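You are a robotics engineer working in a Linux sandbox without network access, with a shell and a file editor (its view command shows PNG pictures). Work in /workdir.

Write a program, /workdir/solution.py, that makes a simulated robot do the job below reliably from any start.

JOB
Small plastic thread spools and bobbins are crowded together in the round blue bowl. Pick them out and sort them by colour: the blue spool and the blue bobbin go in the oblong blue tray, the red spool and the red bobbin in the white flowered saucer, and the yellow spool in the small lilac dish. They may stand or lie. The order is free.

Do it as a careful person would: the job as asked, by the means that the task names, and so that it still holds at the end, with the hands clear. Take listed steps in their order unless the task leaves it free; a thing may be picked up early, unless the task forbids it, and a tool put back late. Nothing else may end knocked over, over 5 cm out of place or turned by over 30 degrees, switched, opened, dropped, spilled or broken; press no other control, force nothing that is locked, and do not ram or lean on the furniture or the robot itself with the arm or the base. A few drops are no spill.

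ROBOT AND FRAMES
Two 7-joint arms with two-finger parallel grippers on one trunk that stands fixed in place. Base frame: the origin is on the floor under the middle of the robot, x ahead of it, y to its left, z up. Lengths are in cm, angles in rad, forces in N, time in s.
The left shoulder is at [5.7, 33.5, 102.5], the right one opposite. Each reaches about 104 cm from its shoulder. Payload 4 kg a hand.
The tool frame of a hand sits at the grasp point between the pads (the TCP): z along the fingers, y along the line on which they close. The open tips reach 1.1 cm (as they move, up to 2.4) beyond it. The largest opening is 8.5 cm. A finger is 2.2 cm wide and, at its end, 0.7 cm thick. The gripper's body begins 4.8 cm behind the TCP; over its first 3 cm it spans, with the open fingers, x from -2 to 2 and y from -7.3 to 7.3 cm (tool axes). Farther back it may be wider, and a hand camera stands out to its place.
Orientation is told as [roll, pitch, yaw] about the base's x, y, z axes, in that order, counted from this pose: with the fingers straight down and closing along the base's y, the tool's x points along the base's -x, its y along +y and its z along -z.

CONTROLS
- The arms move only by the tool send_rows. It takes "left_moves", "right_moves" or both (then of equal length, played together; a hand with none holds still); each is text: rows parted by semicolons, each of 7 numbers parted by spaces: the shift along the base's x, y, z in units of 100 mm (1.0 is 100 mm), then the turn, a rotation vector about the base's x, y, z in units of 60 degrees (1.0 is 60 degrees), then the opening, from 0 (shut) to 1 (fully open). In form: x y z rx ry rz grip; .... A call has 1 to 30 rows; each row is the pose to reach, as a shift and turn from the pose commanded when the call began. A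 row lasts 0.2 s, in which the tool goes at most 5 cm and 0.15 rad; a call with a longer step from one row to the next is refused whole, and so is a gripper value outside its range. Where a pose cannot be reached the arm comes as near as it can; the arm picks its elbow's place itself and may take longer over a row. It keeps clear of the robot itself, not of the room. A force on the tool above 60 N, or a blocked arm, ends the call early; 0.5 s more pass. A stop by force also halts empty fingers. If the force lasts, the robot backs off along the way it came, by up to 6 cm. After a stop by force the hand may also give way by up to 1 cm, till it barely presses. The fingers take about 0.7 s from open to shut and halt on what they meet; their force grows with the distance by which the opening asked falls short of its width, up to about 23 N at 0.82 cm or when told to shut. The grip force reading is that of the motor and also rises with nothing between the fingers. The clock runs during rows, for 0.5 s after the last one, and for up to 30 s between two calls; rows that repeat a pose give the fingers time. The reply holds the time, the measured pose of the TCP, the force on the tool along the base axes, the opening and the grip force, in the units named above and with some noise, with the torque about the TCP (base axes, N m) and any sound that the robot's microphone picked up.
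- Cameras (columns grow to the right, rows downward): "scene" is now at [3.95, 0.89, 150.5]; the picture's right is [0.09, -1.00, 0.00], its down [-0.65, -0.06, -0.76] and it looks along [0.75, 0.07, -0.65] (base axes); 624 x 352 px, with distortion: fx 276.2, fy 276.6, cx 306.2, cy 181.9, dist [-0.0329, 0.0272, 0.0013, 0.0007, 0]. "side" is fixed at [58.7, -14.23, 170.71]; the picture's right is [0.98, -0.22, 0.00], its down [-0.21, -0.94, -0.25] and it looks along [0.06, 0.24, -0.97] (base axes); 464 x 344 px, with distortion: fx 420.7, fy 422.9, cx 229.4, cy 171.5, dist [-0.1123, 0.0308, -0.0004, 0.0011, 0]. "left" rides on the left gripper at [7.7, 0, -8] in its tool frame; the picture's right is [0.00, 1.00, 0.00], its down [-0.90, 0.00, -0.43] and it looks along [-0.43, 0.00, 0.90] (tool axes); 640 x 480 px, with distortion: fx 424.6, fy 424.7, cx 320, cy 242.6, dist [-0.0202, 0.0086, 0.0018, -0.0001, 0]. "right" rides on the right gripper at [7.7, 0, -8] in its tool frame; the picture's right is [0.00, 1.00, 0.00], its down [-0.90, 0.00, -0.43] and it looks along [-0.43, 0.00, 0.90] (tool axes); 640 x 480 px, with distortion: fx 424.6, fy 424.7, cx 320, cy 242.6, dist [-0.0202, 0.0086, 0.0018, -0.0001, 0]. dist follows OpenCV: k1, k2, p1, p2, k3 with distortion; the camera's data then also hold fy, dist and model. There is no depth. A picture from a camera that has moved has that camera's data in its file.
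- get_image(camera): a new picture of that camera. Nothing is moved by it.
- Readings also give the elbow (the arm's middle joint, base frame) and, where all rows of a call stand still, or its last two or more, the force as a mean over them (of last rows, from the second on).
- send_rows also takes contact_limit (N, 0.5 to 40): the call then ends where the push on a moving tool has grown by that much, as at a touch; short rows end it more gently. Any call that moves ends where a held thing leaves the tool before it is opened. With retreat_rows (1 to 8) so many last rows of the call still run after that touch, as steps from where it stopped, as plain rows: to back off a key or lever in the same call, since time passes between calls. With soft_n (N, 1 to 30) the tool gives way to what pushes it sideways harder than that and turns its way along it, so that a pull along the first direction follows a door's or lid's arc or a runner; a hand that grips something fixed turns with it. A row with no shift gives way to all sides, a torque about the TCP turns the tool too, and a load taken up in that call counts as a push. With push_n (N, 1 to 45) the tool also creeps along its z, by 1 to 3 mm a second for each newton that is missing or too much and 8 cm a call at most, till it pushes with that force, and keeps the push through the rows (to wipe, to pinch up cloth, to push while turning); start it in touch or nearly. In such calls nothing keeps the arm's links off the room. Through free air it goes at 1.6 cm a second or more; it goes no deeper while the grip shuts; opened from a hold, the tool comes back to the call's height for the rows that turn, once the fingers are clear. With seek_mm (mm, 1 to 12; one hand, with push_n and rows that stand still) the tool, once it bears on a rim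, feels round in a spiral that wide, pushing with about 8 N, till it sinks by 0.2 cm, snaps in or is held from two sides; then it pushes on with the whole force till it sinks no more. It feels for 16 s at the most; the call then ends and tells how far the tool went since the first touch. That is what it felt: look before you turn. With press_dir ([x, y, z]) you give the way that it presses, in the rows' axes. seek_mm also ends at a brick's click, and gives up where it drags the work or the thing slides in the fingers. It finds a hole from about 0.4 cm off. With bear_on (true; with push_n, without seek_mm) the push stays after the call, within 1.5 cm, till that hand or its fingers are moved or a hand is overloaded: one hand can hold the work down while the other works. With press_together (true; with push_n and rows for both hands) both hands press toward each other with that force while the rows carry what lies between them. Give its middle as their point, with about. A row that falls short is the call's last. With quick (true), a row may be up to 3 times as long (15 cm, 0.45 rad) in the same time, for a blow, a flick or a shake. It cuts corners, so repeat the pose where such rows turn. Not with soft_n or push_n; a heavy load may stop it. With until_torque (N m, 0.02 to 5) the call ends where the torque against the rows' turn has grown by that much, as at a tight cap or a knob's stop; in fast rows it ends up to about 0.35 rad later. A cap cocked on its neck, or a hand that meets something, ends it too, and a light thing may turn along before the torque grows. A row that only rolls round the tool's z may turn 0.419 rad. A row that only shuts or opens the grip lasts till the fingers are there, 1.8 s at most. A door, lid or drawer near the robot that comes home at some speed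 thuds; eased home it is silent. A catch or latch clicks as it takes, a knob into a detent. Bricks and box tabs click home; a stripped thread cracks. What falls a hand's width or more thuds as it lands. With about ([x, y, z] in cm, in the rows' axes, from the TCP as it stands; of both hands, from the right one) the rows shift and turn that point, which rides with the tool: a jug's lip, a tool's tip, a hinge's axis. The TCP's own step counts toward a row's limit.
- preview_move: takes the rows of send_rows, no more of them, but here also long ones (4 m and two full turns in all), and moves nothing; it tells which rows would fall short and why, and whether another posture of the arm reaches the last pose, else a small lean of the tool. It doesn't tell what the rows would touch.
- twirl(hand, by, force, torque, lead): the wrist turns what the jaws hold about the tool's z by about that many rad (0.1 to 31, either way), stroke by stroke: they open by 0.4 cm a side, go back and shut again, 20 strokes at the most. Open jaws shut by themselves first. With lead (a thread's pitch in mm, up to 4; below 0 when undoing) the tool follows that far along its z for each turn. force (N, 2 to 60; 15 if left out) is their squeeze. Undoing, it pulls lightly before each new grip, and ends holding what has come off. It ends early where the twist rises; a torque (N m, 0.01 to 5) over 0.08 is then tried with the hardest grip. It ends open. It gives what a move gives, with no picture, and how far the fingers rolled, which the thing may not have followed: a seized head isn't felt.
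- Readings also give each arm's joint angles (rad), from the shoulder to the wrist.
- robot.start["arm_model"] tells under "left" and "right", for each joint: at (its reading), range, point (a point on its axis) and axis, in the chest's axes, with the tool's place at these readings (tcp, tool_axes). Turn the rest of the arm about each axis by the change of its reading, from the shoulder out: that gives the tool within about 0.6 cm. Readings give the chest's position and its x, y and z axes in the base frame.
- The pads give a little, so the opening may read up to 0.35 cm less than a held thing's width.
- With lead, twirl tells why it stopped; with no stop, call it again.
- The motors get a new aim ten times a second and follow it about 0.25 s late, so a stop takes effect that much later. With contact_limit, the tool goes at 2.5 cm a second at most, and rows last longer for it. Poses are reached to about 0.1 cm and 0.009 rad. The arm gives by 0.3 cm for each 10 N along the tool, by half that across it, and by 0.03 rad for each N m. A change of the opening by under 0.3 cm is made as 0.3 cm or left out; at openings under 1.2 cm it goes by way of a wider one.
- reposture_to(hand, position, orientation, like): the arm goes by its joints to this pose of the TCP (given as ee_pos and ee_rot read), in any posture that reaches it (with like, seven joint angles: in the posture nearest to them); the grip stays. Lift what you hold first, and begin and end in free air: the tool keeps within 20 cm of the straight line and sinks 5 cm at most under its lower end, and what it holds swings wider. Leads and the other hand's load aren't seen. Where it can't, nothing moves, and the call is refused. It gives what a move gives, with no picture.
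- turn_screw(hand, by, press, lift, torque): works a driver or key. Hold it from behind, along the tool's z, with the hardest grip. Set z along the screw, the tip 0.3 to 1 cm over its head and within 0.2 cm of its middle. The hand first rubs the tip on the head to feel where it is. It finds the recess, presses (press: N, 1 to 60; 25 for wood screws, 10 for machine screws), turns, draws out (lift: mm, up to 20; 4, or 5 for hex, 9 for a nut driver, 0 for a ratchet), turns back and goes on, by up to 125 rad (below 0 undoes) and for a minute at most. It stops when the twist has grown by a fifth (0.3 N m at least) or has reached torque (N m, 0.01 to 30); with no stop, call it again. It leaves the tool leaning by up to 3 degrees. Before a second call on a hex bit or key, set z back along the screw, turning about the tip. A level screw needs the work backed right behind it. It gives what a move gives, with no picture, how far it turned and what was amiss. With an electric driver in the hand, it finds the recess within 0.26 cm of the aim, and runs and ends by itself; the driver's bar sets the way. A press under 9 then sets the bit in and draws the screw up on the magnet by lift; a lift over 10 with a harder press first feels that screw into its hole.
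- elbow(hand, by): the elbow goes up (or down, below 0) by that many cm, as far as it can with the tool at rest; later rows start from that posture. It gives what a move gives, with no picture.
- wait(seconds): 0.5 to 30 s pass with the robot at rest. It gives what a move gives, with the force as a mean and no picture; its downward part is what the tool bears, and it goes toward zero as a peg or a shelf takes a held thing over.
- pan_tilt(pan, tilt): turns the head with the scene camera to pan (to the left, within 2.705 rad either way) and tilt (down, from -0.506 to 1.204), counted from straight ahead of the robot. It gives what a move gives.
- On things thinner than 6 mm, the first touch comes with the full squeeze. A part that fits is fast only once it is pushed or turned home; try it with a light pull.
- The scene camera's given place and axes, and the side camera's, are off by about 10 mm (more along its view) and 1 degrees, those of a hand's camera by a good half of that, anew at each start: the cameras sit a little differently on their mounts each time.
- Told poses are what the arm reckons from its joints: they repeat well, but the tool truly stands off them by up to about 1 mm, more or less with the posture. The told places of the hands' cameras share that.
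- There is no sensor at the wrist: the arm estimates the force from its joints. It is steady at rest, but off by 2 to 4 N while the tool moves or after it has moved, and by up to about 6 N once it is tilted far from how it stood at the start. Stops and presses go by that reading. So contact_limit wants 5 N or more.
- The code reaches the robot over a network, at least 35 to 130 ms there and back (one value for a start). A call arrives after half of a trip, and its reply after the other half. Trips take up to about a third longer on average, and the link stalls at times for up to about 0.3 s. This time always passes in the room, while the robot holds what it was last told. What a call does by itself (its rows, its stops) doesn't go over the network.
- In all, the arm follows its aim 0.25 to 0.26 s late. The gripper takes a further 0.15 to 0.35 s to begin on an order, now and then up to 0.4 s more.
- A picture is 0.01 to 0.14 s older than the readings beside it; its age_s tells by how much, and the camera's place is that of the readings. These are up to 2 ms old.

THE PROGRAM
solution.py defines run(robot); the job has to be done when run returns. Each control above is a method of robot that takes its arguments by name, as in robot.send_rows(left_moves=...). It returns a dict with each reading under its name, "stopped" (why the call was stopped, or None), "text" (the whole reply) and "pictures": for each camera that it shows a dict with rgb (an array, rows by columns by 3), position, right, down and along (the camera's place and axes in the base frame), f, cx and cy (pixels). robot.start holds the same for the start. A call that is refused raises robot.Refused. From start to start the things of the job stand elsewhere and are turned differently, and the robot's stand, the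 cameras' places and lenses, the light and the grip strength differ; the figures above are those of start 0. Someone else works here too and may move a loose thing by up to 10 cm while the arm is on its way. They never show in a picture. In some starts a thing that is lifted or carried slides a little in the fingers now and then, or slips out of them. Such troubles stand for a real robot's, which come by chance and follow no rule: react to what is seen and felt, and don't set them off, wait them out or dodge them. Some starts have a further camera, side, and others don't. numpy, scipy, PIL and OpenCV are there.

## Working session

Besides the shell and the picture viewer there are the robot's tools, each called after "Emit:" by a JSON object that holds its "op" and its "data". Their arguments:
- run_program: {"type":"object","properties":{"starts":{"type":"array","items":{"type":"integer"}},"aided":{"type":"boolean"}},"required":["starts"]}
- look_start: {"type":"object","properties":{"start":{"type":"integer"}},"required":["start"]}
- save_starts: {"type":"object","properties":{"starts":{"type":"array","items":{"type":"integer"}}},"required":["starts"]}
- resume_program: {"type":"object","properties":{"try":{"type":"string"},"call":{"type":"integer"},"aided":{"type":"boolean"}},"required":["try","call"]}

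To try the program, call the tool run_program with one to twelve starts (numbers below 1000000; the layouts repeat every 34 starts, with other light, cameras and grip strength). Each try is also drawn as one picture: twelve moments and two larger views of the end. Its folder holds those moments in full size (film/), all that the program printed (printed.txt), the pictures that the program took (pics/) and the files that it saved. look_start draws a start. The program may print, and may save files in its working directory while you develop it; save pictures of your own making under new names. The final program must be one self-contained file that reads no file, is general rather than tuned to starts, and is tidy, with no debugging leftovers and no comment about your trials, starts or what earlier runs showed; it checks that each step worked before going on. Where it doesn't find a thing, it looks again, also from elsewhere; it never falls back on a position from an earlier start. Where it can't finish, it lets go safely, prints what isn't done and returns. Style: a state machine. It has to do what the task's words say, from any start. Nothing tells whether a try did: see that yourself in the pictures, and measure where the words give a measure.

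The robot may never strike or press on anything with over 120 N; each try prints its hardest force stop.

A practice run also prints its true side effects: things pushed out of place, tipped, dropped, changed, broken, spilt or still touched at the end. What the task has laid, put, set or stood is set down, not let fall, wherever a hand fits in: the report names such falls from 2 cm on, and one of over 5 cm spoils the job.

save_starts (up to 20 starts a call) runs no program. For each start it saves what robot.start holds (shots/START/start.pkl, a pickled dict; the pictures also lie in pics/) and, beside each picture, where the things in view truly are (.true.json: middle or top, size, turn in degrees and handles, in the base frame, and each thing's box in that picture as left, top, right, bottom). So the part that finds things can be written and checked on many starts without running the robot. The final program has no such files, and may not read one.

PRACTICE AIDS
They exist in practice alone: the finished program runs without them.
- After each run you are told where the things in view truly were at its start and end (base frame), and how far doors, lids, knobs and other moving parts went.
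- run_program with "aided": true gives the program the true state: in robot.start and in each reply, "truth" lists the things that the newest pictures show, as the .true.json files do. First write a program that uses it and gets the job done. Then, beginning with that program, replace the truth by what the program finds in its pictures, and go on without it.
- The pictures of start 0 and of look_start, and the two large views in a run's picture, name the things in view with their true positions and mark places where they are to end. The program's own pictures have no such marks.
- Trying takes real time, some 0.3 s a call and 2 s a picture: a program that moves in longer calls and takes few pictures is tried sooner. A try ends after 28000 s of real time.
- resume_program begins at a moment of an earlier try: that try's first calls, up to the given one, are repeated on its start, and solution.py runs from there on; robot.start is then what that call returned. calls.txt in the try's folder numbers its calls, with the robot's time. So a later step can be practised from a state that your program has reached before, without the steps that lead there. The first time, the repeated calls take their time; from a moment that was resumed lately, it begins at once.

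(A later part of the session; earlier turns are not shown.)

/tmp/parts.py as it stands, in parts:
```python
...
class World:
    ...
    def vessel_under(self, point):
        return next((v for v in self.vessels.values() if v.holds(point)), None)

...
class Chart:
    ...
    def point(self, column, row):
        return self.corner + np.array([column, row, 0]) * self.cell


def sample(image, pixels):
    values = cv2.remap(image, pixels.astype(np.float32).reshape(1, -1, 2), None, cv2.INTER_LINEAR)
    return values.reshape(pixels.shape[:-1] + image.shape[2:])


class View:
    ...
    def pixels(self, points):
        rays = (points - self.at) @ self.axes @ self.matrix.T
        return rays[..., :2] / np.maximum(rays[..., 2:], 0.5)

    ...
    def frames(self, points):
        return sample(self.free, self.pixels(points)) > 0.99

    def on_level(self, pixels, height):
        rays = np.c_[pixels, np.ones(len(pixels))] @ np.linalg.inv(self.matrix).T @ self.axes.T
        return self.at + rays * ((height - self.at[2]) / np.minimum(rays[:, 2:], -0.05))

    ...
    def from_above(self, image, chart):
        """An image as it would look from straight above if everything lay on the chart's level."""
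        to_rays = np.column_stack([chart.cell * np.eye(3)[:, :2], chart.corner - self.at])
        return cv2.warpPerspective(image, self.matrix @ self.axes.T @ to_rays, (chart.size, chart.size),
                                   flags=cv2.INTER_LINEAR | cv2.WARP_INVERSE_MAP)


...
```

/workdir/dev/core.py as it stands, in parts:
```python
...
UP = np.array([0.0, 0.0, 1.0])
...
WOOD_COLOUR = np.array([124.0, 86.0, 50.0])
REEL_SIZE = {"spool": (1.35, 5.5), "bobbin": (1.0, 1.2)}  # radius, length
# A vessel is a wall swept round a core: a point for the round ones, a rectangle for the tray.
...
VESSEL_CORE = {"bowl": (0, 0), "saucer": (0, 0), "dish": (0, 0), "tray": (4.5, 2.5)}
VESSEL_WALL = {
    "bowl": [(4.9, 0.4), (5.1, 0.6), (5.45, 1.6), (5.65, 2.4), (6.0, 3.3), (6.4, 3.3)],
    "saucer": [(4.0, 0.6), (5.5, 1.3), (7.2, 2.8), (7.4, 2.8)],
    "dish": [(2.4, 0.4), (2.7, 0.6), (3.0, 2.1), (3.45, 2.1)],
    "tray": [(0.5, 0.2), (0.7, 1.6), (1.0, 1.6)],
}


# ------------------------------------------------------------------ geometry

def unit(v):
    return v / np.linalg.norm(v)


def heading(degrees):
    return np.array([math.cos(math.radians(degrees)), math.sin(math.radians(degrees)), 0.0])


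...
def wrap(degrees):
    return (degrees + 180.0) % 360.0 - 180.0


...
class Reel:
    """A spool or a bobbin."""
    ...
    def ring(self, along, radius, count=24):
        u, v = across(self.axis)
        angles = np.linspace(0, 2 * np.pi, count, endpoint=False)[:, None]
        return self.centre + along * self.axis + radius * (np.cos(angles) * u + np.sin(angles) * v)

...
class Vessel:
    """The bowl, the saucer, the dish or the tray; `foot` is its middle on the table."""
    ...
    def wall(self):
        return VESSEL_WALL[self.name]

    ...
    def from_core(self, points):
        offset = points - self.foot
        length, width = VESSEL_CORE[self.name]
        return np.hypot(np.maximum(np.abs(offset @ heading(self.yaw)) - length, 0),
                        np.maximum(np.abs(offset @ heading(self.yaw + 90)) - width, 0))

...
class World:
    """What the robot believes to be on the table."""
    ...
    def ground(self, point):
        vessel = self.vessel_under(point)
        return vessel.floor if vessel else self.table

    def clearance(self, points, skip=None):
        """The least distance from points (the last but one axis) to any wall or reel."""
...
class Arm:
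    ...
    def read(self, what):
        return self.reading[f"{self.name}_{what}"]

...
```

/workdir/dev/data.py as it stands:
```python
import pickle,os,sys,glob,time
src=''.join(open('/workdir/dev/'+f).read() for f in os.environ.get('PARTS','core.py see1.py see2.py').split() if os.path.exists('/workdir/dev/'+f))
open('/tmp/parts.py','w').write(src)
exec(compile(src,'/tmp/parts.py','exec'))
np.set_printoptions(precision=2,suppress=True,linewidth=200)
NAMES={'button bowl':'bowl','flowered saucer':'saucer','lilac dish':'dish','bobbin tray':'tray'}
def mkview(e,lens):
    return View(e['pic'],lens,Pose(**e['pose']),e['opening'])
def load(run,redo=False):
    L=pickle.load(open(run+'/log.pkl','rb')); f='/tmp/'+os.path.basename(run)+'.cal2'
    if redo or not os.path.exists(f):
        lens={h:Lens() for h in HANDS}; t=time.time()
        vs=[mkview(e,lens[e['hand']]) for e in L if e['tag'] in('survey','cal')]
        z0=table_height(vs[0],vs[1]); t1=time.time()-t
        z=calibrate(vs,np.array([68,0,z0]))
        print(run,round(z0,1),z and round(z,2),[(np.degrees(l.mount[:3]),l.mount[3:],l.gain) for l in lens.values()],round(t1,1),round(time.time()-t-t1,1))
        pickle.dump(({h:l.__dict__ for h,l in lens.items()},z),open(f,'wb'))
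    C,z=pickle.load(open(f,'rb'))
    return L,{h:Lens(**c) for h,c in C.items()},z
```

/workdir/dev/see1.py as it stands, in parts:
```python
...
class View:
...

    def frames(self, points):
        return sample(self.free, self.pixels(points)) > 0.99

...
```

```bash
cd /workdir/dev; cat > see2.py <<'E'


# ------------------------------------------------------------------ outlines and colours

def trace_edges(view, image, points, tangents, reach):
    """Looks square to an outline, up to `reach` off it, for the strongest step in an image.

    Returns each step's pixel, the direction looked along, and the step's height (NaN if not in view).
    """
    start = view.pixels(points)
    normals = (view.pixels(points + 0.05 * tangents) - start)[:, ::-1] * [1, -1]
    normals /= np.linalg.norm(normals, axis=1, keepdims=True) + 1e-9
    span = math.ceil(reach * view.scale(points.mean(0)) + 1.5)
    steps = np.arange(-span, span + 0.1, 0.5)
    probes = start[:, None] + steps[:, None] * normals[:, None]
    values = np.atleast_3d(sample(image, probes))
    rise = np.linalg.norm(values[:, 6:] - values[:, :-6], axis=2)
    seen = sample(view.free, probes).min(1) > 0.99
    return start + steps[3 + rise.argmax(1), None] * normals, normals, np.where(seen, rise.max(1), np.nan)


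def fit_outline(sights, outline, guess, reaches, least_step, prior=lambda x: []):
    """Fits the parameters of an outline to the edges in some (view, image) pairs.

    outline(x, view) gives points, their tangents, and which of them face the view.
    Returns the parameters, the share of points in view, and the share of those that lie on an edge.
    """
    def misses(x, traces):
        return [((view.pixels(outline(x, view)[0]) - found) * normals).sum(1) / scale
                for view, scale, found, normals, _ in traces]

    def trace(x, reach):
        traces, facing = [], 0
        for view, image in sights:
            points, tangents, shown = outline(x, view)
            found, normals, rise = trace_edges(view, image, points, tangents, reach)
            traces.append((view, view.scale(points.mean(0)), found, normals, np.where(shown, rise, np.nan)))
            facing += shown.sum()
        return traces, np.concatenate([t[4] for t in traces]), facing

    for reach in reaches:
        traces, rise, _ = trace(guess, reach)
        if (rise > least_step).sum() < 8:
            return guess, 0.0, 0.0
        guess = least_squares(lambda x: np.r_[np.concatenate(misses(x, traces))[rise > least_step], prior(x)],
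                              guess, loss="cauchy", f_scale=reach / 4, max_nfev=8).x
    traces, rise, facing = trace(guess, 0.3)
    on_edge = (rise > least_step) & (np.abs(np.concatenate(misses(guess, traces))) < 0.15)
    in_view = np.isfinite(rise).sum()
    return guess, in_view / max(facing, 1), on_edge.sum() / max(in_view, 1)


def thread_masks(view):
    hue, saturation, value = cv2.split(cv2.cvtColor(view.rgb / 255, cv2.COLOR_RGB2HSV))
    return {colour: ((np.abs(wrap(hue - middle)) < spread) & (saturation > least) & (value > 0.06)
                     & (view.free > 0)).astype(np.float32)
            for colour, (middle, spread, least) in THREAD_HUES.items()}


# ------------------------------------------------------------------ finding vessels

def vessel_outline(vessel, view):
    """A vessel's silhouette: its rim or, where the outer wall shows, its foot."""
    turn = np.array([heading(vessel.yaw), heading(vessel.yaw + 90)])
    around = 6.0 * np.array([heading(angle)[:2] for angle in range(0, 360, 5)])
    core = np.clip(around, np.negative(VESSEL_CORE[vessel.name]), VESSEL_CORE[vessel.name])
    normals = (around - core) / np.linalg.norm(around - core, axis=1, keepdims=True) @ turn
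    radius, height = vessel.wall[-1]
    rim = vessel.foot + core @ turn + radius * normals + (height - 0.1) * UP
    foot = vessel.foot + core @ turn + VESSEL_FOOT[vessel.name] * normals
    foot_shows = ((view.on_level(view.pixels(foot), rim[0, 2]) - rim) * normals).sum(1) > 0
    return np.where(foot_shows[:, None], foot, rim), np.cross(UP, normals), np.ones(len(rim), bool)


def locate_vessel(view, name, table):
    """The place where a band of the vessel's colour and shape stands out most, or None."""
    chart = view.chart(table + VESSEL_WALL[name][-1][1], 0.25)
    red, green, blue = cv2.split(np.log(view.rgb + 5))
    tint, (least, most) = VESSEL_TINT[name]
    like = np.exp(-(((red - green - tint[0]) / tint[2]) ** 2 + ((blue - green - tint[1]) / 0.15) ** 2) ** 2)
    like *= (view.rgb[..., 1] > least) & (view.rgb[..., 1] < most)
    like, free = (view.from_above(image, chart) for image in (like * view.free, view.free))
    grid = chart.cell * np.dstack([*np.mgrid[-36:37, -36:37][::-1], np.zeros((73, 73))])
    best, found = 0.4, None
    for yaw in range(0, 180, 10) if any(VESSEL_CORE[name]) else (0,):
        out = Vessel(name, np.zeros(3), yaw).from_core(grid) - VESSEL_WALL[name][-1][0]
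        score = 0
        for sign, band in ((1, (out < 0) & (out > -0.95)), (-1, (out > 0) & (out < 1.4))):
            kernel = (band / band.sum()).astype(np.float32)
            shown = cv2.filter2D(free, -1, kernel, borderType=cv2.BORDER_CONSTANT)
            share = cv2.filter2D(like, -1, kernel, borderType=cv2.BORDER_CONSTANT) / np.maximum(shown, 0.01)
            score = score + sign * share - (shown < 0.4)
        _, top, _, where = cv2.minMaxLoc(score)
        if top > best:
            best, found = top, Vessel(name, np.r_[chart.point(*where)[:2], table], yaw)
    return found


def find_vessel(view, name, table):
    rough = locate_vessel(view, name, table)
    if rough is None:
        return None

    def build(x):
        return Vessel(name, np.r_[x[:2], table], rough.yaw + 10 * x[2] * any(VESSEL_CORE[name]))

    warmth = view.rgb[..., 0] - view.rgb[..., 2]
    x, in_view, on_edge = fit_outline([(view, warmth)], lambda x, v: vessel_outline(build(x), v),
                                      np.r_[rough.foot[:2], 0.0], (1.0, 0.5, 0.3), 10.0, lambda x: [0.01 * x[2]])
    vessel = build(x); vessel.dbg = (in_view, on_edge)
    return vessel
E
python3 - <<'E'
import re
s=open('/workdir/dev/core.py').read()
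s=s.replace('''    "tray": [(0.5, 0.2), (0.7, 1.6), (1.0, 1.6)],
}
''','''    "tray": [(0.5, 0.2), (0.7, 1.6), (1.0, 1.6)],
}
VESSEL_FOOT = {"bowl": 5.4, "saucer": 4.2, "dish": 3.0, "tray": 0.8}
# (log red/green, log blue/green, leeway of the first), (darkest and brightest green)
VESSEL_TINT = {"bowl": ((-0.27, 0.08, 0.22), (15, 150)), "saucer": ((0.0, -0.03, 0.09), (110, 400)),
               "dish": ((0.12, 0.08, 0.09), (50, 240)), "tray": ((-0.16, 0.04, 0.11), (90, 400))}
# hue, its leeway, least saturation
THREAD_HUES = {"red": (355, 18, 0.33), "yellow": (48, 11, 0.45), "green": (125, 35, 0.3), "blue": (235, 22, 0.27)}
''')
open('/workdir/dev/core.py','w').write(s)
E
cat > /tmp/tv.py <<'E'
exec(open('/workdir/dev/data.py').read())
R=[]
for s in map(int,sys.argv[1:]):
    L,lens,z=load(f'runs/006_start{s}')
    T={}
    for e in L:
        for t in e['truth']:
            if t['name'] in NAMES and 'centre' in t: T.setdefault(NAMES[t['name']],t)
    t0=time.time()
    for i,e in enumerate(L):
        if e['tag'] in('held','over'): continue
        v=mkview(e,lens[e['hand']])
        for n in VESSEL_WALL:
            tv=Vessel(n,np.r_[T[n]['centre'][:2],z],T[n]['yaw']+90)
            vis=v.frames(vessel_outline(tv,v)[0]).mean()
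            f=find_vessel(v,n,z)
            if f is None: R.append((s,i,n,vis,np.nan,np.nan,np.nan,0,0,0)); continue
            d=(f.foot-tv.foot)[:2]
            R.append((s,i,n,vis,d[0],d[1],(f.yaw-tv.yaw+90)%180-90 if n=='tray' else 0,*f.dbg,np.linalg.norm(d)))
    print(s,(time.time()-t0)/len(L))
pickle.dump(R,open(f'/tmp/tv{sys.argv[1]}.pkl','wb'))
E
cat > /tmp/tv2.py <<'E'
import pickle,numpy as np
np.set_printoptions(precision=2,suppress=True,linewidth=200)
R=pickle.load(open('/tmp/tv1.pkl','rb'))+pickle.load(open('/tmp/tv7.pkl','rb'))
for n in('bowl','saucer','dish','tray'):
    A=np.array([r[:2]+r[3:] for r in R if r[2]==n],float)
    good=(A[:,8]<.6)&~np.isnan(A[:,3]); bad=(A[:,8]>=.6); miss=np.isnan(A[:,3])
    ok=good&(A[:,6]>.45)
    print(n,'good',good.sum(),'bad',bad.sum(),'miss(vis>.6)',(miss&(A[:,2]>.6)).sum())
    print(' err mean',A[ok,3:6].mean(0),'sd',A[ok,3:6].std(0),'max',abs(A[ok,3:6]).max(0),'on_edge pct',np.percentile(A[ok,7],[0,2,10,50]))
    b=A[bad]; print(' bad top',b[np.argsort(-b[:,7]*np.minimum(b[:,6],.5))][:4])
    print(' missed',A[miss&(A[:,2]>.6)][:6,:3].tolist())
E
cd /workdir; export OMP_NUM_THREADS=1; (python3 /tmp/tv.py 1 2 3 4 5 6 & python3 /tmp/tv.py 7 8 9 10 11 12; wait) 2>&1 | tail -3; python3 /tmp/tv2.py
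```

```text
10 0.16216093454605493
11 0.18736012520328646
12 0.19288819066939816
bowl good 242 bad 11 miss(vis>.6) 0
 err mean [ 0.02 -0.05  0.  ] sd [0.09 0.1  0.  ] max [0.3  0.53 0.  ] on_edge pct [0.39 0.76 0.96 1.  ]
 bad top [[ 1.    0.    0.54 -0.17 -0.89  0.    0.49  0.6   0.91]
 [ 2.    5.    0.54 -0.08  0.69  0.    0.51  0.57  0.7 ]
 [10.    0.    0.56  0.11 -0.74  0.    0.51  0.57  0.75]
 [ 8.    0.    0.62 -0.17 -0.86  0.    0.57  0.56  0.87]]
 missed []
saucer good 83 bad 1 miss(vis>.6) 0
 err mean [ 0.04 -0.09  0.  ] sd [0.1  0.16 0.  ] max [0.25 0.47 0.  ] on_edge pct [0.43 0.46 0.51 0.74]
 bad top [[  7.     3.     0.   -21.62 -31.9    0.     0.46   0.15  38.54]]
 missed []
dish good 221 bad 13 miss(vis>.6) 0
 err mean [ 0.14 -0.08  0.  ] sd [0.14 0.11 0.  ] max [0.54 0.39 0.  ] on_edge pct [0.38 0.45 0.61 0.79]
 bad top [[ 6.   30.    0.47  0.66 -0.08  0.    0.43  0.9   0.66]
 [12.    5.    0.51  0.67  0.59  0.    0.47  0.74  0.89]
 [10.    0.    0.42 -0.13  0.81  0.    0.43  0.77  0.82]
 [12.   29.    0.74  0.83  0.44  0.    0.61  0.66  0.93]]
 missed []
tray good 108 bad 56 miss(vis>.6) 0
 err mean [ 0.02 -0.08 -0.03] sd [0.12 0.1  0.37] max [0.37 0.45 1.37] on_edge pct [0.69 0.71 0.88 1.  ]
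 bad top [[  6.     2.     0.35   2.33   1.62  89.14   0.36   1.     2.84]
 [ 12.    30.     0.38  -1.59   2.33 -89.99   0.42   0.8    2.82]
 [ 10.     8.     0.57  -2.98  -0.82  89.79   0.44   0.72   3.09]
 [  2.    15.     0.36  -3.1   -0.59 -89.63   0.35   0.92   3.16]]
 missed []
```

```bash
cd /workdir; cat > /tmp/prof.py <<'E'
exec(open('/workdir/dev/data.py').read())
D={n:[] for n in VESSEL_WALL}
for s in (1,2,3,4,5,9):
    L,lens,z=load(f'runs/006_start{s}')
    for i,e in enumerate(L):
        if e['tag'] in('held','over'): continue
        v=mkview(e,lens[e['hand']]); warm=v.rgb[...,0]-v.rgb[...,2]
        for t in e['truth']:
            if t['name'] in NAMES and 'centre' in t:
                n=NAMES[t['name']]; tv=Vessel(n,np.r_[t['centre'][:2],z],t['yaw']+90)
                P,T,_=vessel_outline(tv,v)
                f,nn,rise=trace_edges(v,warm,P,T,1.0); ok=rise>15
                if ok.sum()<5: continue
                h=z+tv.wall[-1][1]; Q=v.on_level(f[ok],h); N=np.cross(T,UP)[ok]
                slope=((v.at-Q)*N).sum(1)/(v.at[2]-h)
                ang=(np.degrees(np.arctan2(N[:,1],N[:,0]))-tv.yaw)%360
                D[n].append(np.c_[slope,tv.from_core(Q),ang])
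for n in D:
    A=np.vstack(D[n]); print(n)
    for lo in np.arange(-.8,.9,.1):
        m=(A[:,0]>lo)&(A[:,0]<lo+.1)
        if m.sum()>15: print('  %.2f'%(lo+.05),m.sum(),np.percentile(A[m,1],[10,50,90]))
    m=(A[:,0]<0)&(A[:,0]>-.5)
    print('  by angle',np.array([np.median(A[m&(A[:,2]>=a)&(A[:,2]<a+15),1]) for a in range(0,360,15)]))
E
python3 /tmp/prof.py 2>&1 | grep -v -i warn
```

```text
  return _methods._mean(a, axis=axis, dtype=dtype,
  ret = ret.dtype.type(ret / rcount)
bowl
  -0.75 104 [6.2  6.33 6.44]
  -0.65 217 [6.22 6.37 6.5 ]
  -0.55 322 [6.16 6.35 6.47]
  -0.45 783 [6.2  6.36 6.5 ]
  -0.35 891 [6.22 6.37 6.51]
  -0.25 2715 [6.23 6.37 6.51]
  -0.15 971 [6.25 6.38 6.52]
  -0.05 324 [6.26 6.4  6.53]
  0.05 275 [6.29 6.43 6.56]
  0.15 234 [6.28 6.42 6.54]
  0.25 209 [6.33 6.42 6.56]
  0.35 105 [6.25 6.46 6.64]
  0.45 100 [6.24 6.51 6.69]
  0.55 118 [6.41 6.55 6.76]
  0.65 55 [6.48 6.71 7.62]
  by angle [6.4  6.38 6.37 6.34 6.32 6.31 6.31 6.31 6.32 6.33 6.33 6.34 6.37 6.38 6.39 6.41 6.42 6.42 6.43 6.43 6.43 6.44 6.44 6.42]
saucer
  -0.75 45 [7.26 7.38 7.56]
  -0.65 61 [7.25 7.39 7.55]
  -0.55 142 [7.22 7.52 7.62]
  -0.45 262 [7.26 7.45 7.61]
  -0.35 223 [7.16 7.47 7.57]
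  -0.25 212 [7.25 7.46 7.6 ]
  -0.15 233 [7.29 7.47 7.61]
  -0.05 172 [7.34 7.48 7.61]
  0.05 72 [7.45 7.58 7.67]
  0.15 80 [7.47 7.61 7.8 ]
  0.25 102 [6.97 7.64 7.84]
  0.35 122 [6.76 7.66 7.81]
  0.45 93 [6.73 7.61 7.8 ]
  0.55 89 [6.67 7.63 7.8 ]
  0.65 47 [6.58 7.64 7.82]
  0.75 33 [6.47 7.61 7.71]
  0.85 27 [6.53 7.73 7.86]
  by angle [7.48 7.49 7.56 7.57 7.56 7.55 7.51 7.51 6.37 7.5  7.42 7.43 7.42 7.41 7.36 7.37 7.39 7.42 7.43 7.43 7.41 7.49 7.47 7.51]
dish
  -0.75 245 [3.29 3.52 3.63]
  -0.65 323 [3.31 3.52 3.63]
  -0.55 358 [3.3  3.53 3.64]
  -0.45 431 [3.31 3.51 3.64]
  -0.35 470 [3.28 3.5  3.61]
  -0.25 417 [3.32 3.48 3.62]
  -0.15 447 [3.36 3.49 3.62]
  -0.05 416 [3.31 3.49 3.66]
  0.05 435 [3.32 3.49 3.65]
  0.15 320 [3.36 3.49 3.67]
  0.25 391 [3.35 3.47 3.72]
  0.35 403 [3.37 3.45 3.74]
  0.45 157 [3.41 3.64 4.34]
  0.55 117 [3.5  3.9  4.65]
  0.65 30 [4.53 5.19 5.51]
  0.75 37 [4.89 5.23 5.78]
  0.85 45 [4.75 5.39 5.57]
  by angle [3.58 3.5  3.49 3.47 3.45 3.45 3.46 3.45 3.45 3.45 3.44 3.52 3.58 3.52 3.51 3.51 3.51 3.5  3.52 3.53 3.53 3.55 3.53 3.6 ]
tray
  -0.75 33 [0.59 1.05 1.06]
  -0.65 46 [0.98 1.08 1.15]
  -0.55 119 [0.82 1.02 1.21]
  -0.45 156 [0.92 1.04 1.15]
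  -0.35 367 [0.83 1.01 1.16]
  -0.25 286 [0.76 0.98 1.16]
  -0.15 435 [0.84 1.03 1.18]
  -0.05 323 [0.73 1.   1.17]
  0.05 398 [0.88 1.03 1.23]
  0.15 246 [0.9  1.1  1.35]
  0.25 217 [0.95 1.15 1.32]
  0.35 218 [0.97 1.29 1.51]
  0.45 280 [1.16 1.44 1.63]
  0.55 207 [1.42 1.55 1.88]
  0.65 79 [1.54 1.74 1.77]
  0.75 40 [1.5  1.76 1.98]
  0.85 66 [1.96 2.13 2.17]
  by angle [1.02  nan 1.05  nan 1.   0.98 1.02 1.08  nan 1.04  nan 0.98 1.03  nan 0.97  nan 0.96 0.96 0.99 0.98  nan 1.    nan 0.95]
```

```bash
cd /workdir; python3 - <<'E'
s=open('dev/core.py').read()
s=s.replace('{"bowl": 5.4, "saucer": 4.2, "dish": 3.0, "tray": 0.8}','{"bowl": 4.6, "saucer": 4.2, "dish": 2.5, "tray": 0.85}').replace('(7.4, 2.8)]','(7.5, 2.8)]').replace('(3.45, 2.1)]','(3.5, 2.1)]')
open('dev/core.py','w').write(s)
s=open('dev/see2.py').read()
s=s.replace('warmth = view.rgb[..., 0] - view.rgb[..., 2]','red, _, blue = cv2.split(view.rgb)\n    warmth = (red - blue) / (red + blue + 40)').replace('(1.0, 0.5, 0.3), 10.0,','(1.0, 0.5, 0.3), 0.06,')
open('dev/see2.py','w').write(s)
E
sed -i 's/A\[:,6\]>.45/A[:,6]>.6/; s/b\[:,7\]\*np.minimum(b\[:,6\],.5)/b[:,7]*(b[:,6]>.5)/' /tmp/tv2.py
export OMP_NUM_THREADS=1; (python3 /tmp/tv.py 1 2 3 4 5 6 & python3 /tmp/tv.py 7 8 9 10 11 12; wait) 2>&1 | tail -1; python3 /tmp/tv2.py
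```

```text
6 0.16634004543989134
bowl good 253 bad 0 miss(vis>.6) 0
 err mean [ 0.01 -0.03  0.  ] sd [0.09 0.09 0.  ] max [0.31 0.34 0.  ] on_edge pct [0.92 0.97 1.   1.  ]
 bad top []
 missed []
saucer good 82 bad 3 miss(vis>.6) 0
 err mean [ 0.04 -0.08  0.  ] sd [0.07 0.11 0.  ] max [0.17 0.35 0.  ] on_edge pct [0.62 0.66 0.83 0.92]
 bad top [[  7.     3.     0.   -21.68 -31.54   0.     0.49   0.14  38.27]
 [  7.     7.     0.   -21.7  -12.81   0.     0.43   0.16  25.2 ]
 [ 10.     7.     0.   -24.53 -16.65   0.     0.4    0.24  29.65]]
 missed []
dish good 231 bad 4 miss(vis>.6) 0
 err mean [ 0.05 -0.07  0.  ] sd [0.14 0.11 0.  ] max [0.55 0.45 0.  ] on_edge pct [0.47 0.53 0.67 0.86]
 bad top [[ 1.    7.    0.54 -0.62  0.03  0.    0.53  0.76  0.62]
 [ 9.   36.    0.5  -0.42 -0.5   0.    0.54  0.74  0.65]
 [ 3.   14.    0.39  0.31 -0.54  0.    0.42  0.8   0.62]
 [10.    0.    0.39  0.4  -0.59  0.    0.33  0.54  0.71]]
 missed []
tray good 108 bad 56 miss(vis>.6) 0
 err mean [ 0.04 -0.06 -0.  ] sd [0.11 0.09 0.42] max [0.27 0.29 0.93] on_edge pct [0.54 0.59 0.7  0.96]
 bad top [[  7.    14.     0.72   0.07  -2.81  89.4    0.64   0.57   2.81]
 [ 10.    14.     0.67   0.59  -2.86  89.75   0.65   0.55   2.92]
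 [ 11.     4.     0.72  -2.4    0.86 -89.7    0.72   0.48   2.55]
 [  9.    35.     0.    -0.47  18.54 -75.44   0.64   0.3   18.54]]
 missed []
```

```bash
cd /workdir; python3 - <<'E'
s=open('dev/see2.py').read()
a=s.index('    like, free = (view.from_above'); b=s.index('def find_vessel')
s=s[:a]+'''    evidence = view.from_above((like - 0.4) * view.free, chart)
    grid = chart.cell * np.dstack([*np.mgrid[-36:37, -36:37][::-1], np.zeros((73, 73))])
    best, found = 0.2, None
    for yaw in range(0, 180, 10) if any(VESSEL_CORE[name]) else (0,):
        out = Vessel(name, np.zeros(3), yaw).from_core(grid) - VESSEL_WALL[name][-1][0]
        kernel = (-np.sign(out) * (out < 1.4) / (out < 0).sum()).astype(np.float32)
        _, top, _, where = cv2.minMaxLoc(cv2.filter2D(evidence, -1, kernel, borderType=cv2.BORDER_CONSTANT))
        if top > best:
            best, found = top, Vessel(name, np.r_[chart.point(*where)[:2], table], yaw)
    return found


'''+s[b:]
s=s.replace('(red + blue + 40)','(red + blue + 160)').replace('(1.0, 0.5, 0.3), 0.06,','(1.0, 0.5, 0.3), 0.035,')
s=s.replace("vessel = build(x); vessel.dbg","vessel = build(x); vessel.dbg")
open('dev/see2.py','w').write(s)
E
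export OMP_NUM_THREADS=1; (python3 /tmp/tv.py 1 2 3 4 5 6 & python3 /tmp/tv.py 7 8 9 10 11 12; wait) 2>&1 | tail -1; python3 /tmp/tv2.py
```

```text
6 0.07076129546532264
bowl good 226 bad 0 miss(vis>.6) 16
 err mean [ 0.02 -0.03  0.  ] sd [0.09 0.09 0.  ] max [0.31 0.34 0.  ] on_edge pct [0.93 0.99 1.   1.  ]
 bad top []
 missed [[3.0, 4.0, 1.0], [3.0, 5.0, 1.0], [3.0, 9.0, 1.0], [7.0, 0.0, 0.75], [8.0, 0.0, 0.625], [8.0, 4.0, 1.0]]
saucer good 91 bad 28 miss(vis>.6) 0
 err mean [ 0.05 -0.07  0.  ] sd [0.07 0.11 0.  ] max [0.17 0.35 0.  ] on_edge pct [0.64 0.71 0.82 0.94]
 bad top [[  8.     5.     0.   -19.18 -42.09   0.     0.51   0.16  46.25]
 [ 12.     6.     0.32 -25.17 -28.57   0.     0.75   0.11  38.07]
 [ 12.     5.     0.   -25.3  -51.97   0.     0.79   0.11  57.8 ]
 [  7.     3.     0.   -21.57 -31.05   0.     0.57   0.1   37.81]]
 missed []
dish good 239 bad 5 miss(vis>.6) 0
 err mean [ 0.07 -0.07  0.  ] sd [0.12 0.1  0.  ] max [0.33 0.46 0.  ] on_edge pct [0.43 0.59 0.69 0.94]
 bad top [[ 9.   36.    0.5  -0.43 -0.45  0.    0.54  0.77  0.63]
 [ 1.   25.    0.33 -0.57 -0.28  0.    0.36  0.54  0.64]
 [ 8.    0.    0.39 -0.93  0.7   0.    0.44  0.44  1.16]
 [10.    0.    0.39 -0.14  1.33  0.    0.44  0.38  1.34]]
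 missed []
tray good 107 bad 64 miss(vis>.6) 0
 err mean [ 0.03 -0.07 -0.02] sd [0.11 0.09 0.42] max [0.29 0.29 1.33] on_edge pct [0.58 0.7  0.77 1.  ]
 bad top [[11.    4.    0.72 -0.53  1.52  0.38  0.78  0.75  1.61]
 [ 4.   24.    0.49  2.2  -1.56 89.99  0.57  0.59  2.7 ]
 [ 4.   14.    0.78  3.43  0.7  -0.04  0.96  0.49  3.5 ]
 [ 9.   14.    0.82  3.5  -0.53 -0.45  0.85  0.46  3.54]]
 missed []
```

```bash
cd /workdir; cat > /tmp/dv.py <<'E'
exec(open('/workdir/dev/data.py').read())
ims=[]
for a in sys.argv[1:]:
    s,i,name=a.split('/'); L,lens,z=load(f'runs/006_start{s}'); e=L[int(i)]; v=mkview(e,lens[e['hand']])
    im=np.clip(v.rgb,0,255).astype(np.uint8)
    red, green, blue = cv2.split(np.log(v.rgb + 5))
    tint, (least, most) = VESSEL_TINT[name]
    like = np.exp(-(((red - green - tint[0]) / tint[2]) ** 2 + ((blue - green - tint[1]) / 0.15) ** 2) ** 2)
    like *= (v.rgb[..., 1] > least) & (v.rgb[..., 1] < most)
    f=find_vessel(v,name,z)
    if f:
        for p in v.pixels(vessel_outline(f,v)[0]): cv2.circle(im,tuple(map(int,p)),2,(255,0,0),-1)
    ims.append(np.vstack([im,np.dstack([like*v.free*255,like*255,like*255]).astype(np.uint8)]))
cv2.imwrite('/tmp/v/m.png',cv2.resize(np.hstack(ims),None,fx=.6,fy=.6,interpolation=cv2.INTER_AREA)[...,::-1])
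E
python3 /tmp/dv.py 11/4/tray 4/14/tray 9/14/tray 3/4/bowl 3/5/bowl
```

```text
(no output)
```

View /tmp/v/m.png

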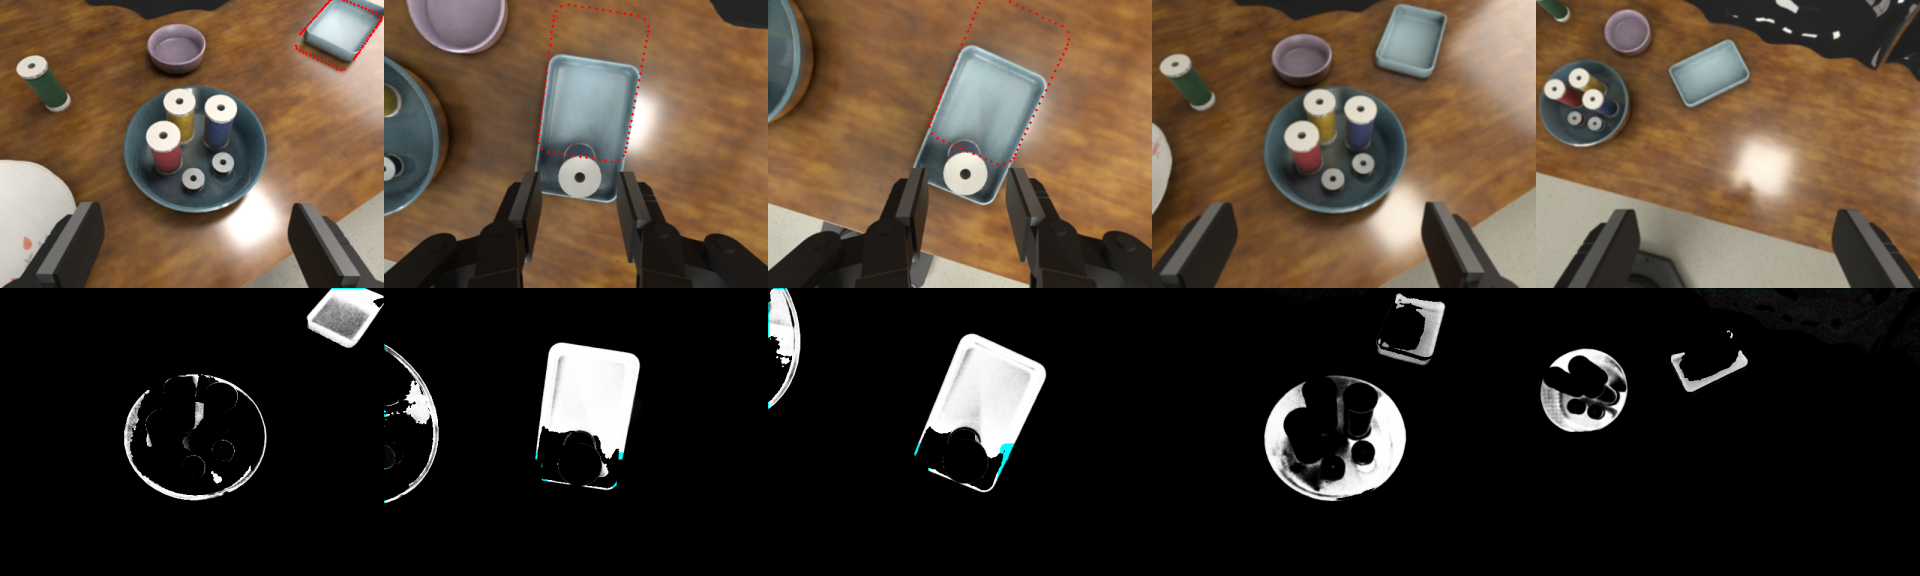

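```bash
cd /workdir; python3 - <<'E'
s=open('dev/see2.py').read()
a=s.index('def locate_vessel'); b=s.index('    def build(x):')
s=s[:a]+'''def locate_vessel(view, name, table, warmth):
    """The place where a patch of the vessel's shape and tint stands out most from the wood, or None."""
    chart = view.chart(table + VESSEL_WALL[name][-1][1], 0.25)
    red, green, blue = cv2.split(np.log(view.rgb + 5))
    redness, leeway, blueness, darkest, brightest = VESSEL_TINT[name]
    tinted = ((np.hypot((red - green - redness) / leeway, (blue - green - blueness) / 0.15) < 1)
              & (view.rgb[..., 1] > darkest) & (view.rgb[..., 1] < brightest))
    tinted, evidence = (view.from_above(image.astype(np.float32) * view.free, chart)
                        for image in (tinted, 0.5 * tinted + np.where(warmth < 0.08, 0.5, -1.0)))
    grid = chart.cell * np.dstack([*np.mgrid[-36:37, -36:37][::-1], np.zeros((73, 73))])
    best, found = 0.5, None
    for yaw in range(0, 180, 10) if any(VESSEL_CORE[name]) else (0,):
        out = Vessel(name, np.zeros(3), yaw).from_core(grid) - VESSEL_WALL[name][-1][0]
        inside, around = ((part / part.sum()).astype(np.float32) for part in (out < 0, (out > 0) & (out < 1.4)))
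        score = cv2.filter2D(evidence, -1, inside - around, borderType=cv2.BORDER_CONSTANT)
        score *= cv2.filter2D(tinted, -1, inside, borderType=cv2.BORDER_CONSTANT) > 0.22
        _, top, _, where = cv2.minMaxLoc(score)
        if top > best:
            best, found = top, Vessel(name, np.r_[chart.point(*where)[:2], table], yaw)
    return found


def find_vessel(view, name, table):
    red, _, blue = cv2.split(view.rgb)
    warmth = (red - blue) / (red + blue + 160)
    rough = locate_vessel(view, name, table, warmth)
    if rough is None:
        return None

'''+s[b:]
s=s.replace('''    red, _, blue = cv2.split(view.rgb)
    warmth = (red - blue) / (red + blue + 160)
    x, in''','    x, in')
open('dev/see2.py','w').write(s)
s=open('dev/core.py').read()
a=s.index('# (log red/green'); b=s.index('# hue, its')
s=s[:a]+'''# log(red/green), its leeway, log(blue/green), darkest and brightest green
VESSEL_TINT = {"bowl": (-0.28, 0.22, 0.08, 15, 140), "saucer": (0.0, 0.08, -0.03, 110, 400),
               "dish": (0.13, 0.09, 0.08, 45, 240), "tray": (-0.18, 0.12, 0.04, 90, 400)}
'''+s[b:]
open('dev/core.py','w').write(s)
E
export OMP_NUM_THREADS=1; (python3 /tmp/tv.py 1 2 3 4 5 6 & python3 /tmp/tv.py 7 8 9 10 11 12; wait) 2>&1 | tail -1; python3 /tmp/tv2.py
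```

```text
12 0.1254845050073439
bowl good 258 bad 13 miss(vis>.6) 0
 err mean [ 0.01 -0.03  0.  ] sd [0.09 0.09 0.  ] max [0.31 0.34 0.  ] on_edge pct [0.93 0.99 1.   1.  ]
 bad top [[  8.    14.     0.     6.08 -24.53   0.     0.75   0.17  25.27]
 [  5.    37.     0.26   4.96 -22.71   0.     1.     0.15  23.24]
 [  1.    14.     0.     9.66 -19.17   0.     0.82   0.15  21.47]
 [  5.    14.     0.     5.8  -22.95   0.     0.74   0.15  23.67]]
 missed []
saucer good 86 bad 78 miss(vis>.6) 0
 err mean [ 0.04 -0.07  0.  ] sd [0.07 0.11 0.  ] max [0.17 0.35 0.  ] on_edge pct [0.64 0.71 0.82 0.94]
 bad top [[ 12.     4.     0.    -6.85 -27.84   0.     1.     0.26  28.68]
 [ 12.     8.     0.    -5.4  -28.76   0.     1.     0.26  29.26]
 [ 12.     3.     0.    -5.47 -28.77   0.     1.     0.26  29.28]
 [  4.     4.     0.    -2.73 -26.12   0.     1.     0.25  26.26]]
 missed []
dish good 236 bad 7 miss(vis>.6) 0
 err mean [ 0.07 -0.07  0.  ] sd [0.12 0.1  0.  ] max [0.32 0.45 0.  ] on_edge pct [0.43 0.58 0.69 0.94]
 bad top [[ 9.   36.    0.5  -0.42 -0.46  0.    0.54  0.74  0.63]
 [ 1.   21.    0.36 -3.44  1.94  0.    0.    0.    3.95]
 [ 1.   25.    0.33 -0.56 -0.29  0.    0.35  0.56  0.63]
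 [ 8.    0.    0.39 -0.89  0.68  0.    0.44  0.44  1.12]]
 missed []
tray good 97 bad 105 miss(vis>.6) 0
 err mean [ 0.03 -0.07 -0.04] sd [0.12 0.09 0.42] max [0.29 0.29 1.33] on_edge pct [0.58 0.66 0.76 1.  ]
 bad top [[ 3.   14.    0.72  1.12 -1.22  0.11  0.75  0.57  1.65]
 [ 2.   14.    0.71  1.93 -1.64  0.87  0.76  0.49  2.54]
 [12.    7.    0.53  0.67  3.66 -1.39  0.74  0.47  3.72]
 [12.    3.    0.53  0.53  4.   -0.7   0.76  0.44  4.04]]
 missed []
```

```bash
cd /workdir; python3 - <<'E'
s=open('dev/see2.py').read()
a=s.index('def find_vessel')
s=s[:a]+'''def find_vessel(view, name, world):
    """The vessel as this view shows it, at its known place or elsewhere, or None."""
    red, _, blue = cv2.split(view.rgb)
    warmth = (red - blue) / (red + blue + 160)
    best, found = 0.0, None
    for rough in (world.vessels.get(name), locate_vessel(view, name, world.table, warmth)):
        if rough is None or view.slope(rough.foot) > 45:
            continue

        def build(x):
            return Vessel(name, np.r_[x[:2], world.table], rough.yaw + 10 * x[2] * any(VESSEL_CORE[name]))

        x, in_view, on_edge = fit_outline([(view, warmth)], lambda x, v: vessel_outline(build(x), v),
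                                          np.r_[rough.foot[:2], 0], (1.0, 0.5, 0.3), 0.035, lambda x: [0.01 * x[2]])
        if min(in_view, on_edge) > 0.62 and in_view * on_edge > best:
            best, found = in_view * on_edge, build(x)
    return found


# ------------------------------------------------------------------ finding reels

def circle_outline(reel, along, radius):
    points = reel.ring(along, radius)
    return points, np.cross(reel.axis, points - reel.centre) / radius, np.ones(len(points), bool)


def dark_holes(view, height):
    """Points of a level where a small dark spot is ringed by grey or white."""
    chart = view.chart(height, 0.08)
    distance = np.hypot(*np.mgrid[-9:10, -9:10]) * chart.cell
    face = cv2.erode(view.from_above(view.rgb.min(2) * view.free, chart),
                     ((distance > 0.47) & (distance < 0.68)).astype(np.uint8))
    hole = cv2.GaussianBlur(view.from_above(view.rgb.mean(2), chart), (0, 0), 1.5)
    contrast = (face - hole) / (face + 20) * (face > 35)
    rows, columns = np.nonzero((contrast > 0.12) & (contrast == cv2.dilate(contrast, np.ones((11, 11)))))
    return [chart.point(columns[i], rows[i]) for i in np.argsort(-contrast[rows, columns])[:20]]


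def standing_reels(view, world):
    """The reels that stand on a flange, found by the hole and the rim of the upper one."""
    shade = np.log(view.rgb + 10)
    found = []
    for hole in dark_holes(view, world.table + 3.5):
        best, choice = 0.0, None
        for kind, (radius, length, bore, _, _) in REEL_SIZE.items():
            top = view.on_level(view.pixels(hole[None]), world.table + length)[0]
            top = view.on_level(view.pixels(hole[None]), world.ground(top) + length)[0]

            def build(x):
                return Reel(kind, np.r_[x, top[2] - length / 2], UP)

            x, _, on_bore = fit_outline([(view, shade)], lambda x, v: circle_outline(build(x), length / 2, bore),
                                        top[:2], (0.2, 0.1), 0.2)
            _, in_view, on_rim = fit_outline([(view, shade)], lambda x, v: circle_outline(build(x), length / 2, radius),
                                             x, (), 0.06)
            if on_rim > best:
                best, choice = on_rim, build(x)
                choice.dbg = (on_bore, in_view, on_rim, view.slope(top))
        if choice:
            found.append(choice)
    return found
'''
open('dev/see2.py','w').write(s)
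s=open('dev/see1.py').read()
s=s.replace('''    def frames(self, points):''','''    def slope(self, point):
        """How far the line of sight to a point is off the vertical."""
        return math.degrees(math.acos(unit(self.at - point)[2]))

    def frames(self, points):''')
open('dev/see1.py','w').write(s)
s=open('dev/core.py').read()
s=s.replace('''REEL_SIZE = {"spool": (1.35, 5.5), "bobbin": (1.0, 1.2)}  # radius, length''','''# radius, length, radius of the bore, radius of the thread, thickness of a flange
REEL_SIZE = {"spool": (1.35, 5.5, 0.31, 1.25, 0.25), "bobbin": (1.0, 1.2, 0.26, 0.9, 0.12)}''')
open('dev/core.py','w').write(s)
E
cat >> dev/data.py <<'E'
def true_world(L,z):
    W=World(z)
    for e in L:
        for t in e['truth']:
            if t['name'] in NAMES and 'centre' in t and NAMES[t['name']] not in W.vessels:
                n=NAMES[t['name']]; W.vessels[n]=Vessel(n,np.r_[t['centre'][:2],z],t['yaw']+90)
    return W
def true_reels(e): return [(t['name'].split()[1],np.array(t['centre']),t) for t in e['truth'] if t['name'] in('thread spool','wound bobbin') and 'centre' in t]
E
cat > /tmp/tr.py <<'E'
exec(open('/workdir/dev/data.py').read())
R=[];M=[]
for s in map(int,sys.argv[1:]):
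    L,lens,z=load(f'runs/006_start{s}'); W=true_world(L,z); t0=time.time()
    for i,e in enumerate(L):
        if e['tag'] in('held','over'): continue
        v=mkview(e,lens[e['hand']]); T=true_reels(e); F=standing_reels(v,W)
        for f in F:
            d=min([f.centre-c for k,c,t in T if k==f.kind]+[np.ones(3)*9],key=np.linalg.norm)
            R.append((s,i,f.kind=='spool',*d,*f.dbg,*v.pixels(f.centre)))
        W.reels=[Reel(k,c,UP) for k,c,t in T]
        for r,(k,c,t) in zip(W.reels,T):
            P=r.ring(r.length/2,.8,12)
            ray=P[:,None]+np.arange(.2,8,.3)[:,None]*unit(v.at-c)
            if t['tilt']<30 and v.frames(P).all() and (W.clearance(ray,r)>0).all() and not any(np.linalg.norm(f.centre-c)<.6 for f in F): M.append((s,i,k,round(v.slope(c)),v.pixels(c).round().tolist()))
    print(s,(time.time()-t0)/len(L))
pickle.dump((R,M),open(f'/tmp/tr{sys.argv[1]}.pkl','wb'))
E
cat > /tmp/tr2.py <<'E'
import pickle,numpy as np
np.set_printoptions(precision=2,suppress=True,linewidth=200)
(a,b),(c,d)=[pickle.load(open(f'/tmp/tr{i}.pkl','rb')) for i in(1,7)]
A=np.array(a+c,float); M=b+d
err=np.linalg.norm(A[:,3:6],axis=1)
for sp in(1,0):
    g=A[(A[:,2]==sp)&(err<.6)]; x=A[(A[:,2]==sp)&(err>=.6)]
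    print(sp,len(g),len(x),'err',g[:,3:6].mean(0),g[:,3:6].std(0),abs(g[:,3:6]).max(0))
    print(' pct',np.percentile(g[:,6:9],[0,1,3,10,50],axis=0).T)
    print(' low',g[np.argsort(g[:,8])][:4])
    print(' bad',x[np.argsort(-x[:,8]*x[:,6])][:6])
print(len(M),M[:20])
E
export OMP_NUM_THREADS=1; (python3 /tmp/tr.py 1 2 3 4 5 6 & python3 /tmp/tr.py 7 8 9 10 11 12; wait) 2>&1 | tail -3; python3 /tmp/tr2.py
```

```text
10 0.05663842421311598
11 0.0659953163516137
12 0.0668210829457929
1 704 15 err [ 0.03 -0.05 -0.01] [0.1  0.09 0.11] [0.3  0.39 0.33]
 pct [[0.42 0.67 0.75 0.92 1.  ]
 [0.54 0.58 0.71 1.   1.  ]
 [0.33 0.54 0.62 0.71 0.96]]
 low [[ 11.    29.     1.     0.13  -0.01  -0.13   1.     0.75   0.33  47.02  57.58  82.32]
 [  2.     9.     1.     0.09  -0.07  -0.06   1.     0.54   0.38  57.42 314.04  41.89]
 [  6.     9.     1.     0.09   0.01   0.02   1.     0.54   0.38  56.68 287.16  42.09]
 [ 10.     8.     1.     0.14  -0.05  -0.04   1.     0.58   0.5   37.24  47.03 154.76]]
 bad [[  7.    15.     1.    -9.62   5.41  -0.07   1.     0.92   0.45  33.05  76.6  295.71]
 [  5.    19.     1.    -0.65   1.37  -0.12   1.     0.62   0.4   22.35 298.83 310.94]
 [  7.     2.     1.   -10.06   4.86  -0.07   0.92   1.     0.42  39.34 141.39  82.92]
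 [  7.    37.     1.     0.73  -8.07  -0.77   0.79   1.     0.42  41.16 115.09 108.3 ]
 [  1.     0.     1.     9.     9.     9.     1.     1.     0.25  36.79  74.28 134.86]
 [ 12.     9.     1.   -10.35   8.45  -0.02   0.79   1.     0.29  57.26  88.76  85.77]]
0 433 4 err [ 0.03 -0.04 -0.05] [0.09 0.09 0.11] [0.29 0.35 0.31]
 pct [[0.62 0.67 0.79 1.   1.  ]
 [0.62 0.72 0.79 1.   1.  ]
 [0.71 0.75 0.83 0.88 1.  ]]
 low [[  3.     1.     0.     0.19  -0.01  -0.06   0.92   1.     0.71  10.28 378.95 246.36]
 [  2.    31.     0.     0.05   0.23  -0.31   0.96   0.79   0.74  47.62  25.35  66.75]
 [  1.    21.     0.    -0.08  -0.05  -0.12   1.     0.96   0.74  36.24 289.3  393.62]
 [  8.     6.     0.    -0.17   0.04   0.28   0.71   1.     0.75   3.2  330.43 271.06]]
 bad [[  7.     1.     0.     9.     9.     9.     1.     1.     0.33  21.27 386.31 450.34]
 [  8.     0.     0.     9.     9.     9.     0.83   1.     0.29  40.43  43.71  83.69]
 [ 11.     8.     0.    -9.13  -1.24  -0.48   0.83   1.     0.29  23.25 418.29 393.8 ]
 [  4.     7.     0.    -9.24  -0.25  -0.48   0.92   1.     0.21  23.54 145.34 255.62]]
1 [(1, 30, 'spool', 10, [322.0, 252.0])]
```

```bash
cd /workdir; cat >> dev/see2.py <<'E'


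def thread_votes(view, reel, world):
    """For each colour, the area in pixels that it takes of the reel's thread in this view."""
    _, _, _, winding, flange = REEL_SIZE[reel.kind]
    half = reel.length / 2 - flange
    levels = np.linspace(-half + 0.1, half - 0.1, 9)
    points = np.vstack([reel.ring(level, winding) for level in levels])
    along = np.repeat(levels, 24)
    outward = (points - reel.centre - along[:, None] * reel.axis) / winding
    sight = unit(view.at - reel.centre)
    facing = outward @ sight
    rise = abs(sight @ reel.axis)
    below_flange = reel.length / 2 - flange - along * np.sign(sight @ reel.axis)
    shown = ((facing > 0.1) & (below_flange * facing > (reel.radius - winding + 0.06) * rise) & view.frames(points)
             & (world.clearance(points[:, None] + np.arange(0.3, 9, 0.3)[:, None] * sight, reel) > 0.05))
    area = facing * shown * (4 * np.pi * winding * half / len(points)) * view.scale(reel.centre) ** 2
    return {colour: float(area @ sample(mask, view.pixels(points))) for colour, mask in thread_masks(view).items()}
E
cat > /tmp/tc.py <<'E'
exec(open('/workdir/dev/data.py').read())
import collections
S=collections.defaultdict(list)
for s in map(int,sys.argv[1:]):
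    L,lens,z=load(f'runs/006_start{s}'); W=true_world(L,z); b=W.vessels['bowl'].foot
    for i,e in enumerate(L):
        if e['tag'] in('held','over'): continue
        v=mkview(e,lens[e['hand']]); T=true_reels(e); F=[f for f in standing_reels(v,W) if f.dbg[2]>=.5]
        W.reels=F+[Reel(k,c,UP) for k,c,t in T if not any(np.linalg.norm(f.centre-c)<.6 for f in F)]
        for f in F:
            d=f.centre-b; ves=W.vessel_under(f.centre)
            if ves is None: col='green' if f.kind=='spool' else None
            elif ves.name=='bowl':
                o=min({'blue spool':(.4,-2.7),'red spool':(.4,2.7),'yellow spool':(2.7,0),'blue bobbin':(-2.5,-1.6),'red bobbin':(-2.5,1.6)}.items(),key=lambda k:np.linalg.norm(d[:2]-k[1]))
                col=o[0].split()[0] if np.linalg.norm(d[:2]-o[1])<.6 and f.kind in o[0] else None
            else: col={'tray':'blue','saucer':'red','dish':'yellow'}[ves.name]
            if col:
                V=thread_votes(v,f,W); S[f.kind,col].append((s,i,v.slope(f.centre),V[col],max(x for c,x in V.items() if c!=col),e['tag']))
for k,r in S.items():
    A=np.array([x[:5] for x in r]); print(k,len(A))
    for lo,hi in((0,12),(12,20),(20,28),(28,36),(36,70)):
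        m=(A[:,2]>lo)&(A[:,2]<=hi)
        if m.any(): print('  ',lo,m.sum(),np.percentile(A[m,3],[0,25,50,75]).round(),'wrong max',A[m,4].max().round())
    w=A[(A[:,4]>8)&(A[:,4]*3>A[:,3])]
    if len(w): print('   W',w[np.argsort(-w[:,4])][:5].round().tolist())
E
python3 /tmp/tc.py 1 2 3 4 5 6 7 8 9 10 11 12
```

```text
('spool', 'red') 196
   0 91 [0. 0. 0. 0.] wrong max 0.0
   12 56 [ 24. 267. 409. 673.] wrong max 0.0
   20 14 [ 217.  321. 1385. 1443.] wrong max 0.0
   28 33 [ 472.  537. 1451. 1508.] wrong max 0.0
   36 2 [566. 592. 617. 643.] wrong max 0.0
('spool', 'green') 109
   12 1 [0. 0. 0. 0.] wrong max 0.0
   20 15 [0. 0. 0. 0.] wrong max 0.0
   28 61 [ 0.  0. 23. 48.] wrong max 1.0
   36 32 [ 35. 462. 636. 842.] wrong max 21.0
('bobbin', 'red') 208
   0 113 [0. 0. 0. 0.] wrong max 0.0
   12 37 [0. 0. 0. 0.] wrong max 0.0
   20 31 [ 0.  0. 11. 32.] wrong max 0.0
   28 20 [  0.  21.  28. 134.] wrong max 0.0
   36 7 [163. 203. 205. 218.] wrong max 0.0
('spool', 'yellow') 228
   0 128 [0. 0. 0. 0.] wrong max 0.0
   12 36 [  0. 116. 221. 331.] wrong max 0.0
   20 9 [165. 257. 326. 405.] wrong max 0.0
   28 34 [ 143.  453. 1026. 1169.] wrong max 0.0
   36 21 [ 175. 1361. 1551. 1636.] wrong max 0.0
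('spool', 'blue') 168
   0 77 [0. 0. 0. 0.] wrong max 0.0
   12 34 [  0.   0.   0. 132.] wrong max 0.0
   20 18 [   0.   82.  317. 1173.] wrong max 0.0
   28 37 [ 142.  583. 1232. 1341.] wrong max 0.0
   36 2 [ 429.  966. 1503. 2040.] wrong max 0.0
('bobbin', 'blue') 212
   0 102 [0. 0. 0. 0.] wrong max 0.0
   12 53 [0. 0. 0. 0.] wrong max 0.0
   20 32 [0. 0. 0. 0.] wrong max 0.0
   28 22 [ 0.  0. 12. 28.] wrong max 0.0
   36 3 [ 1.  9. 16. 38.] wrong max 0.0
```

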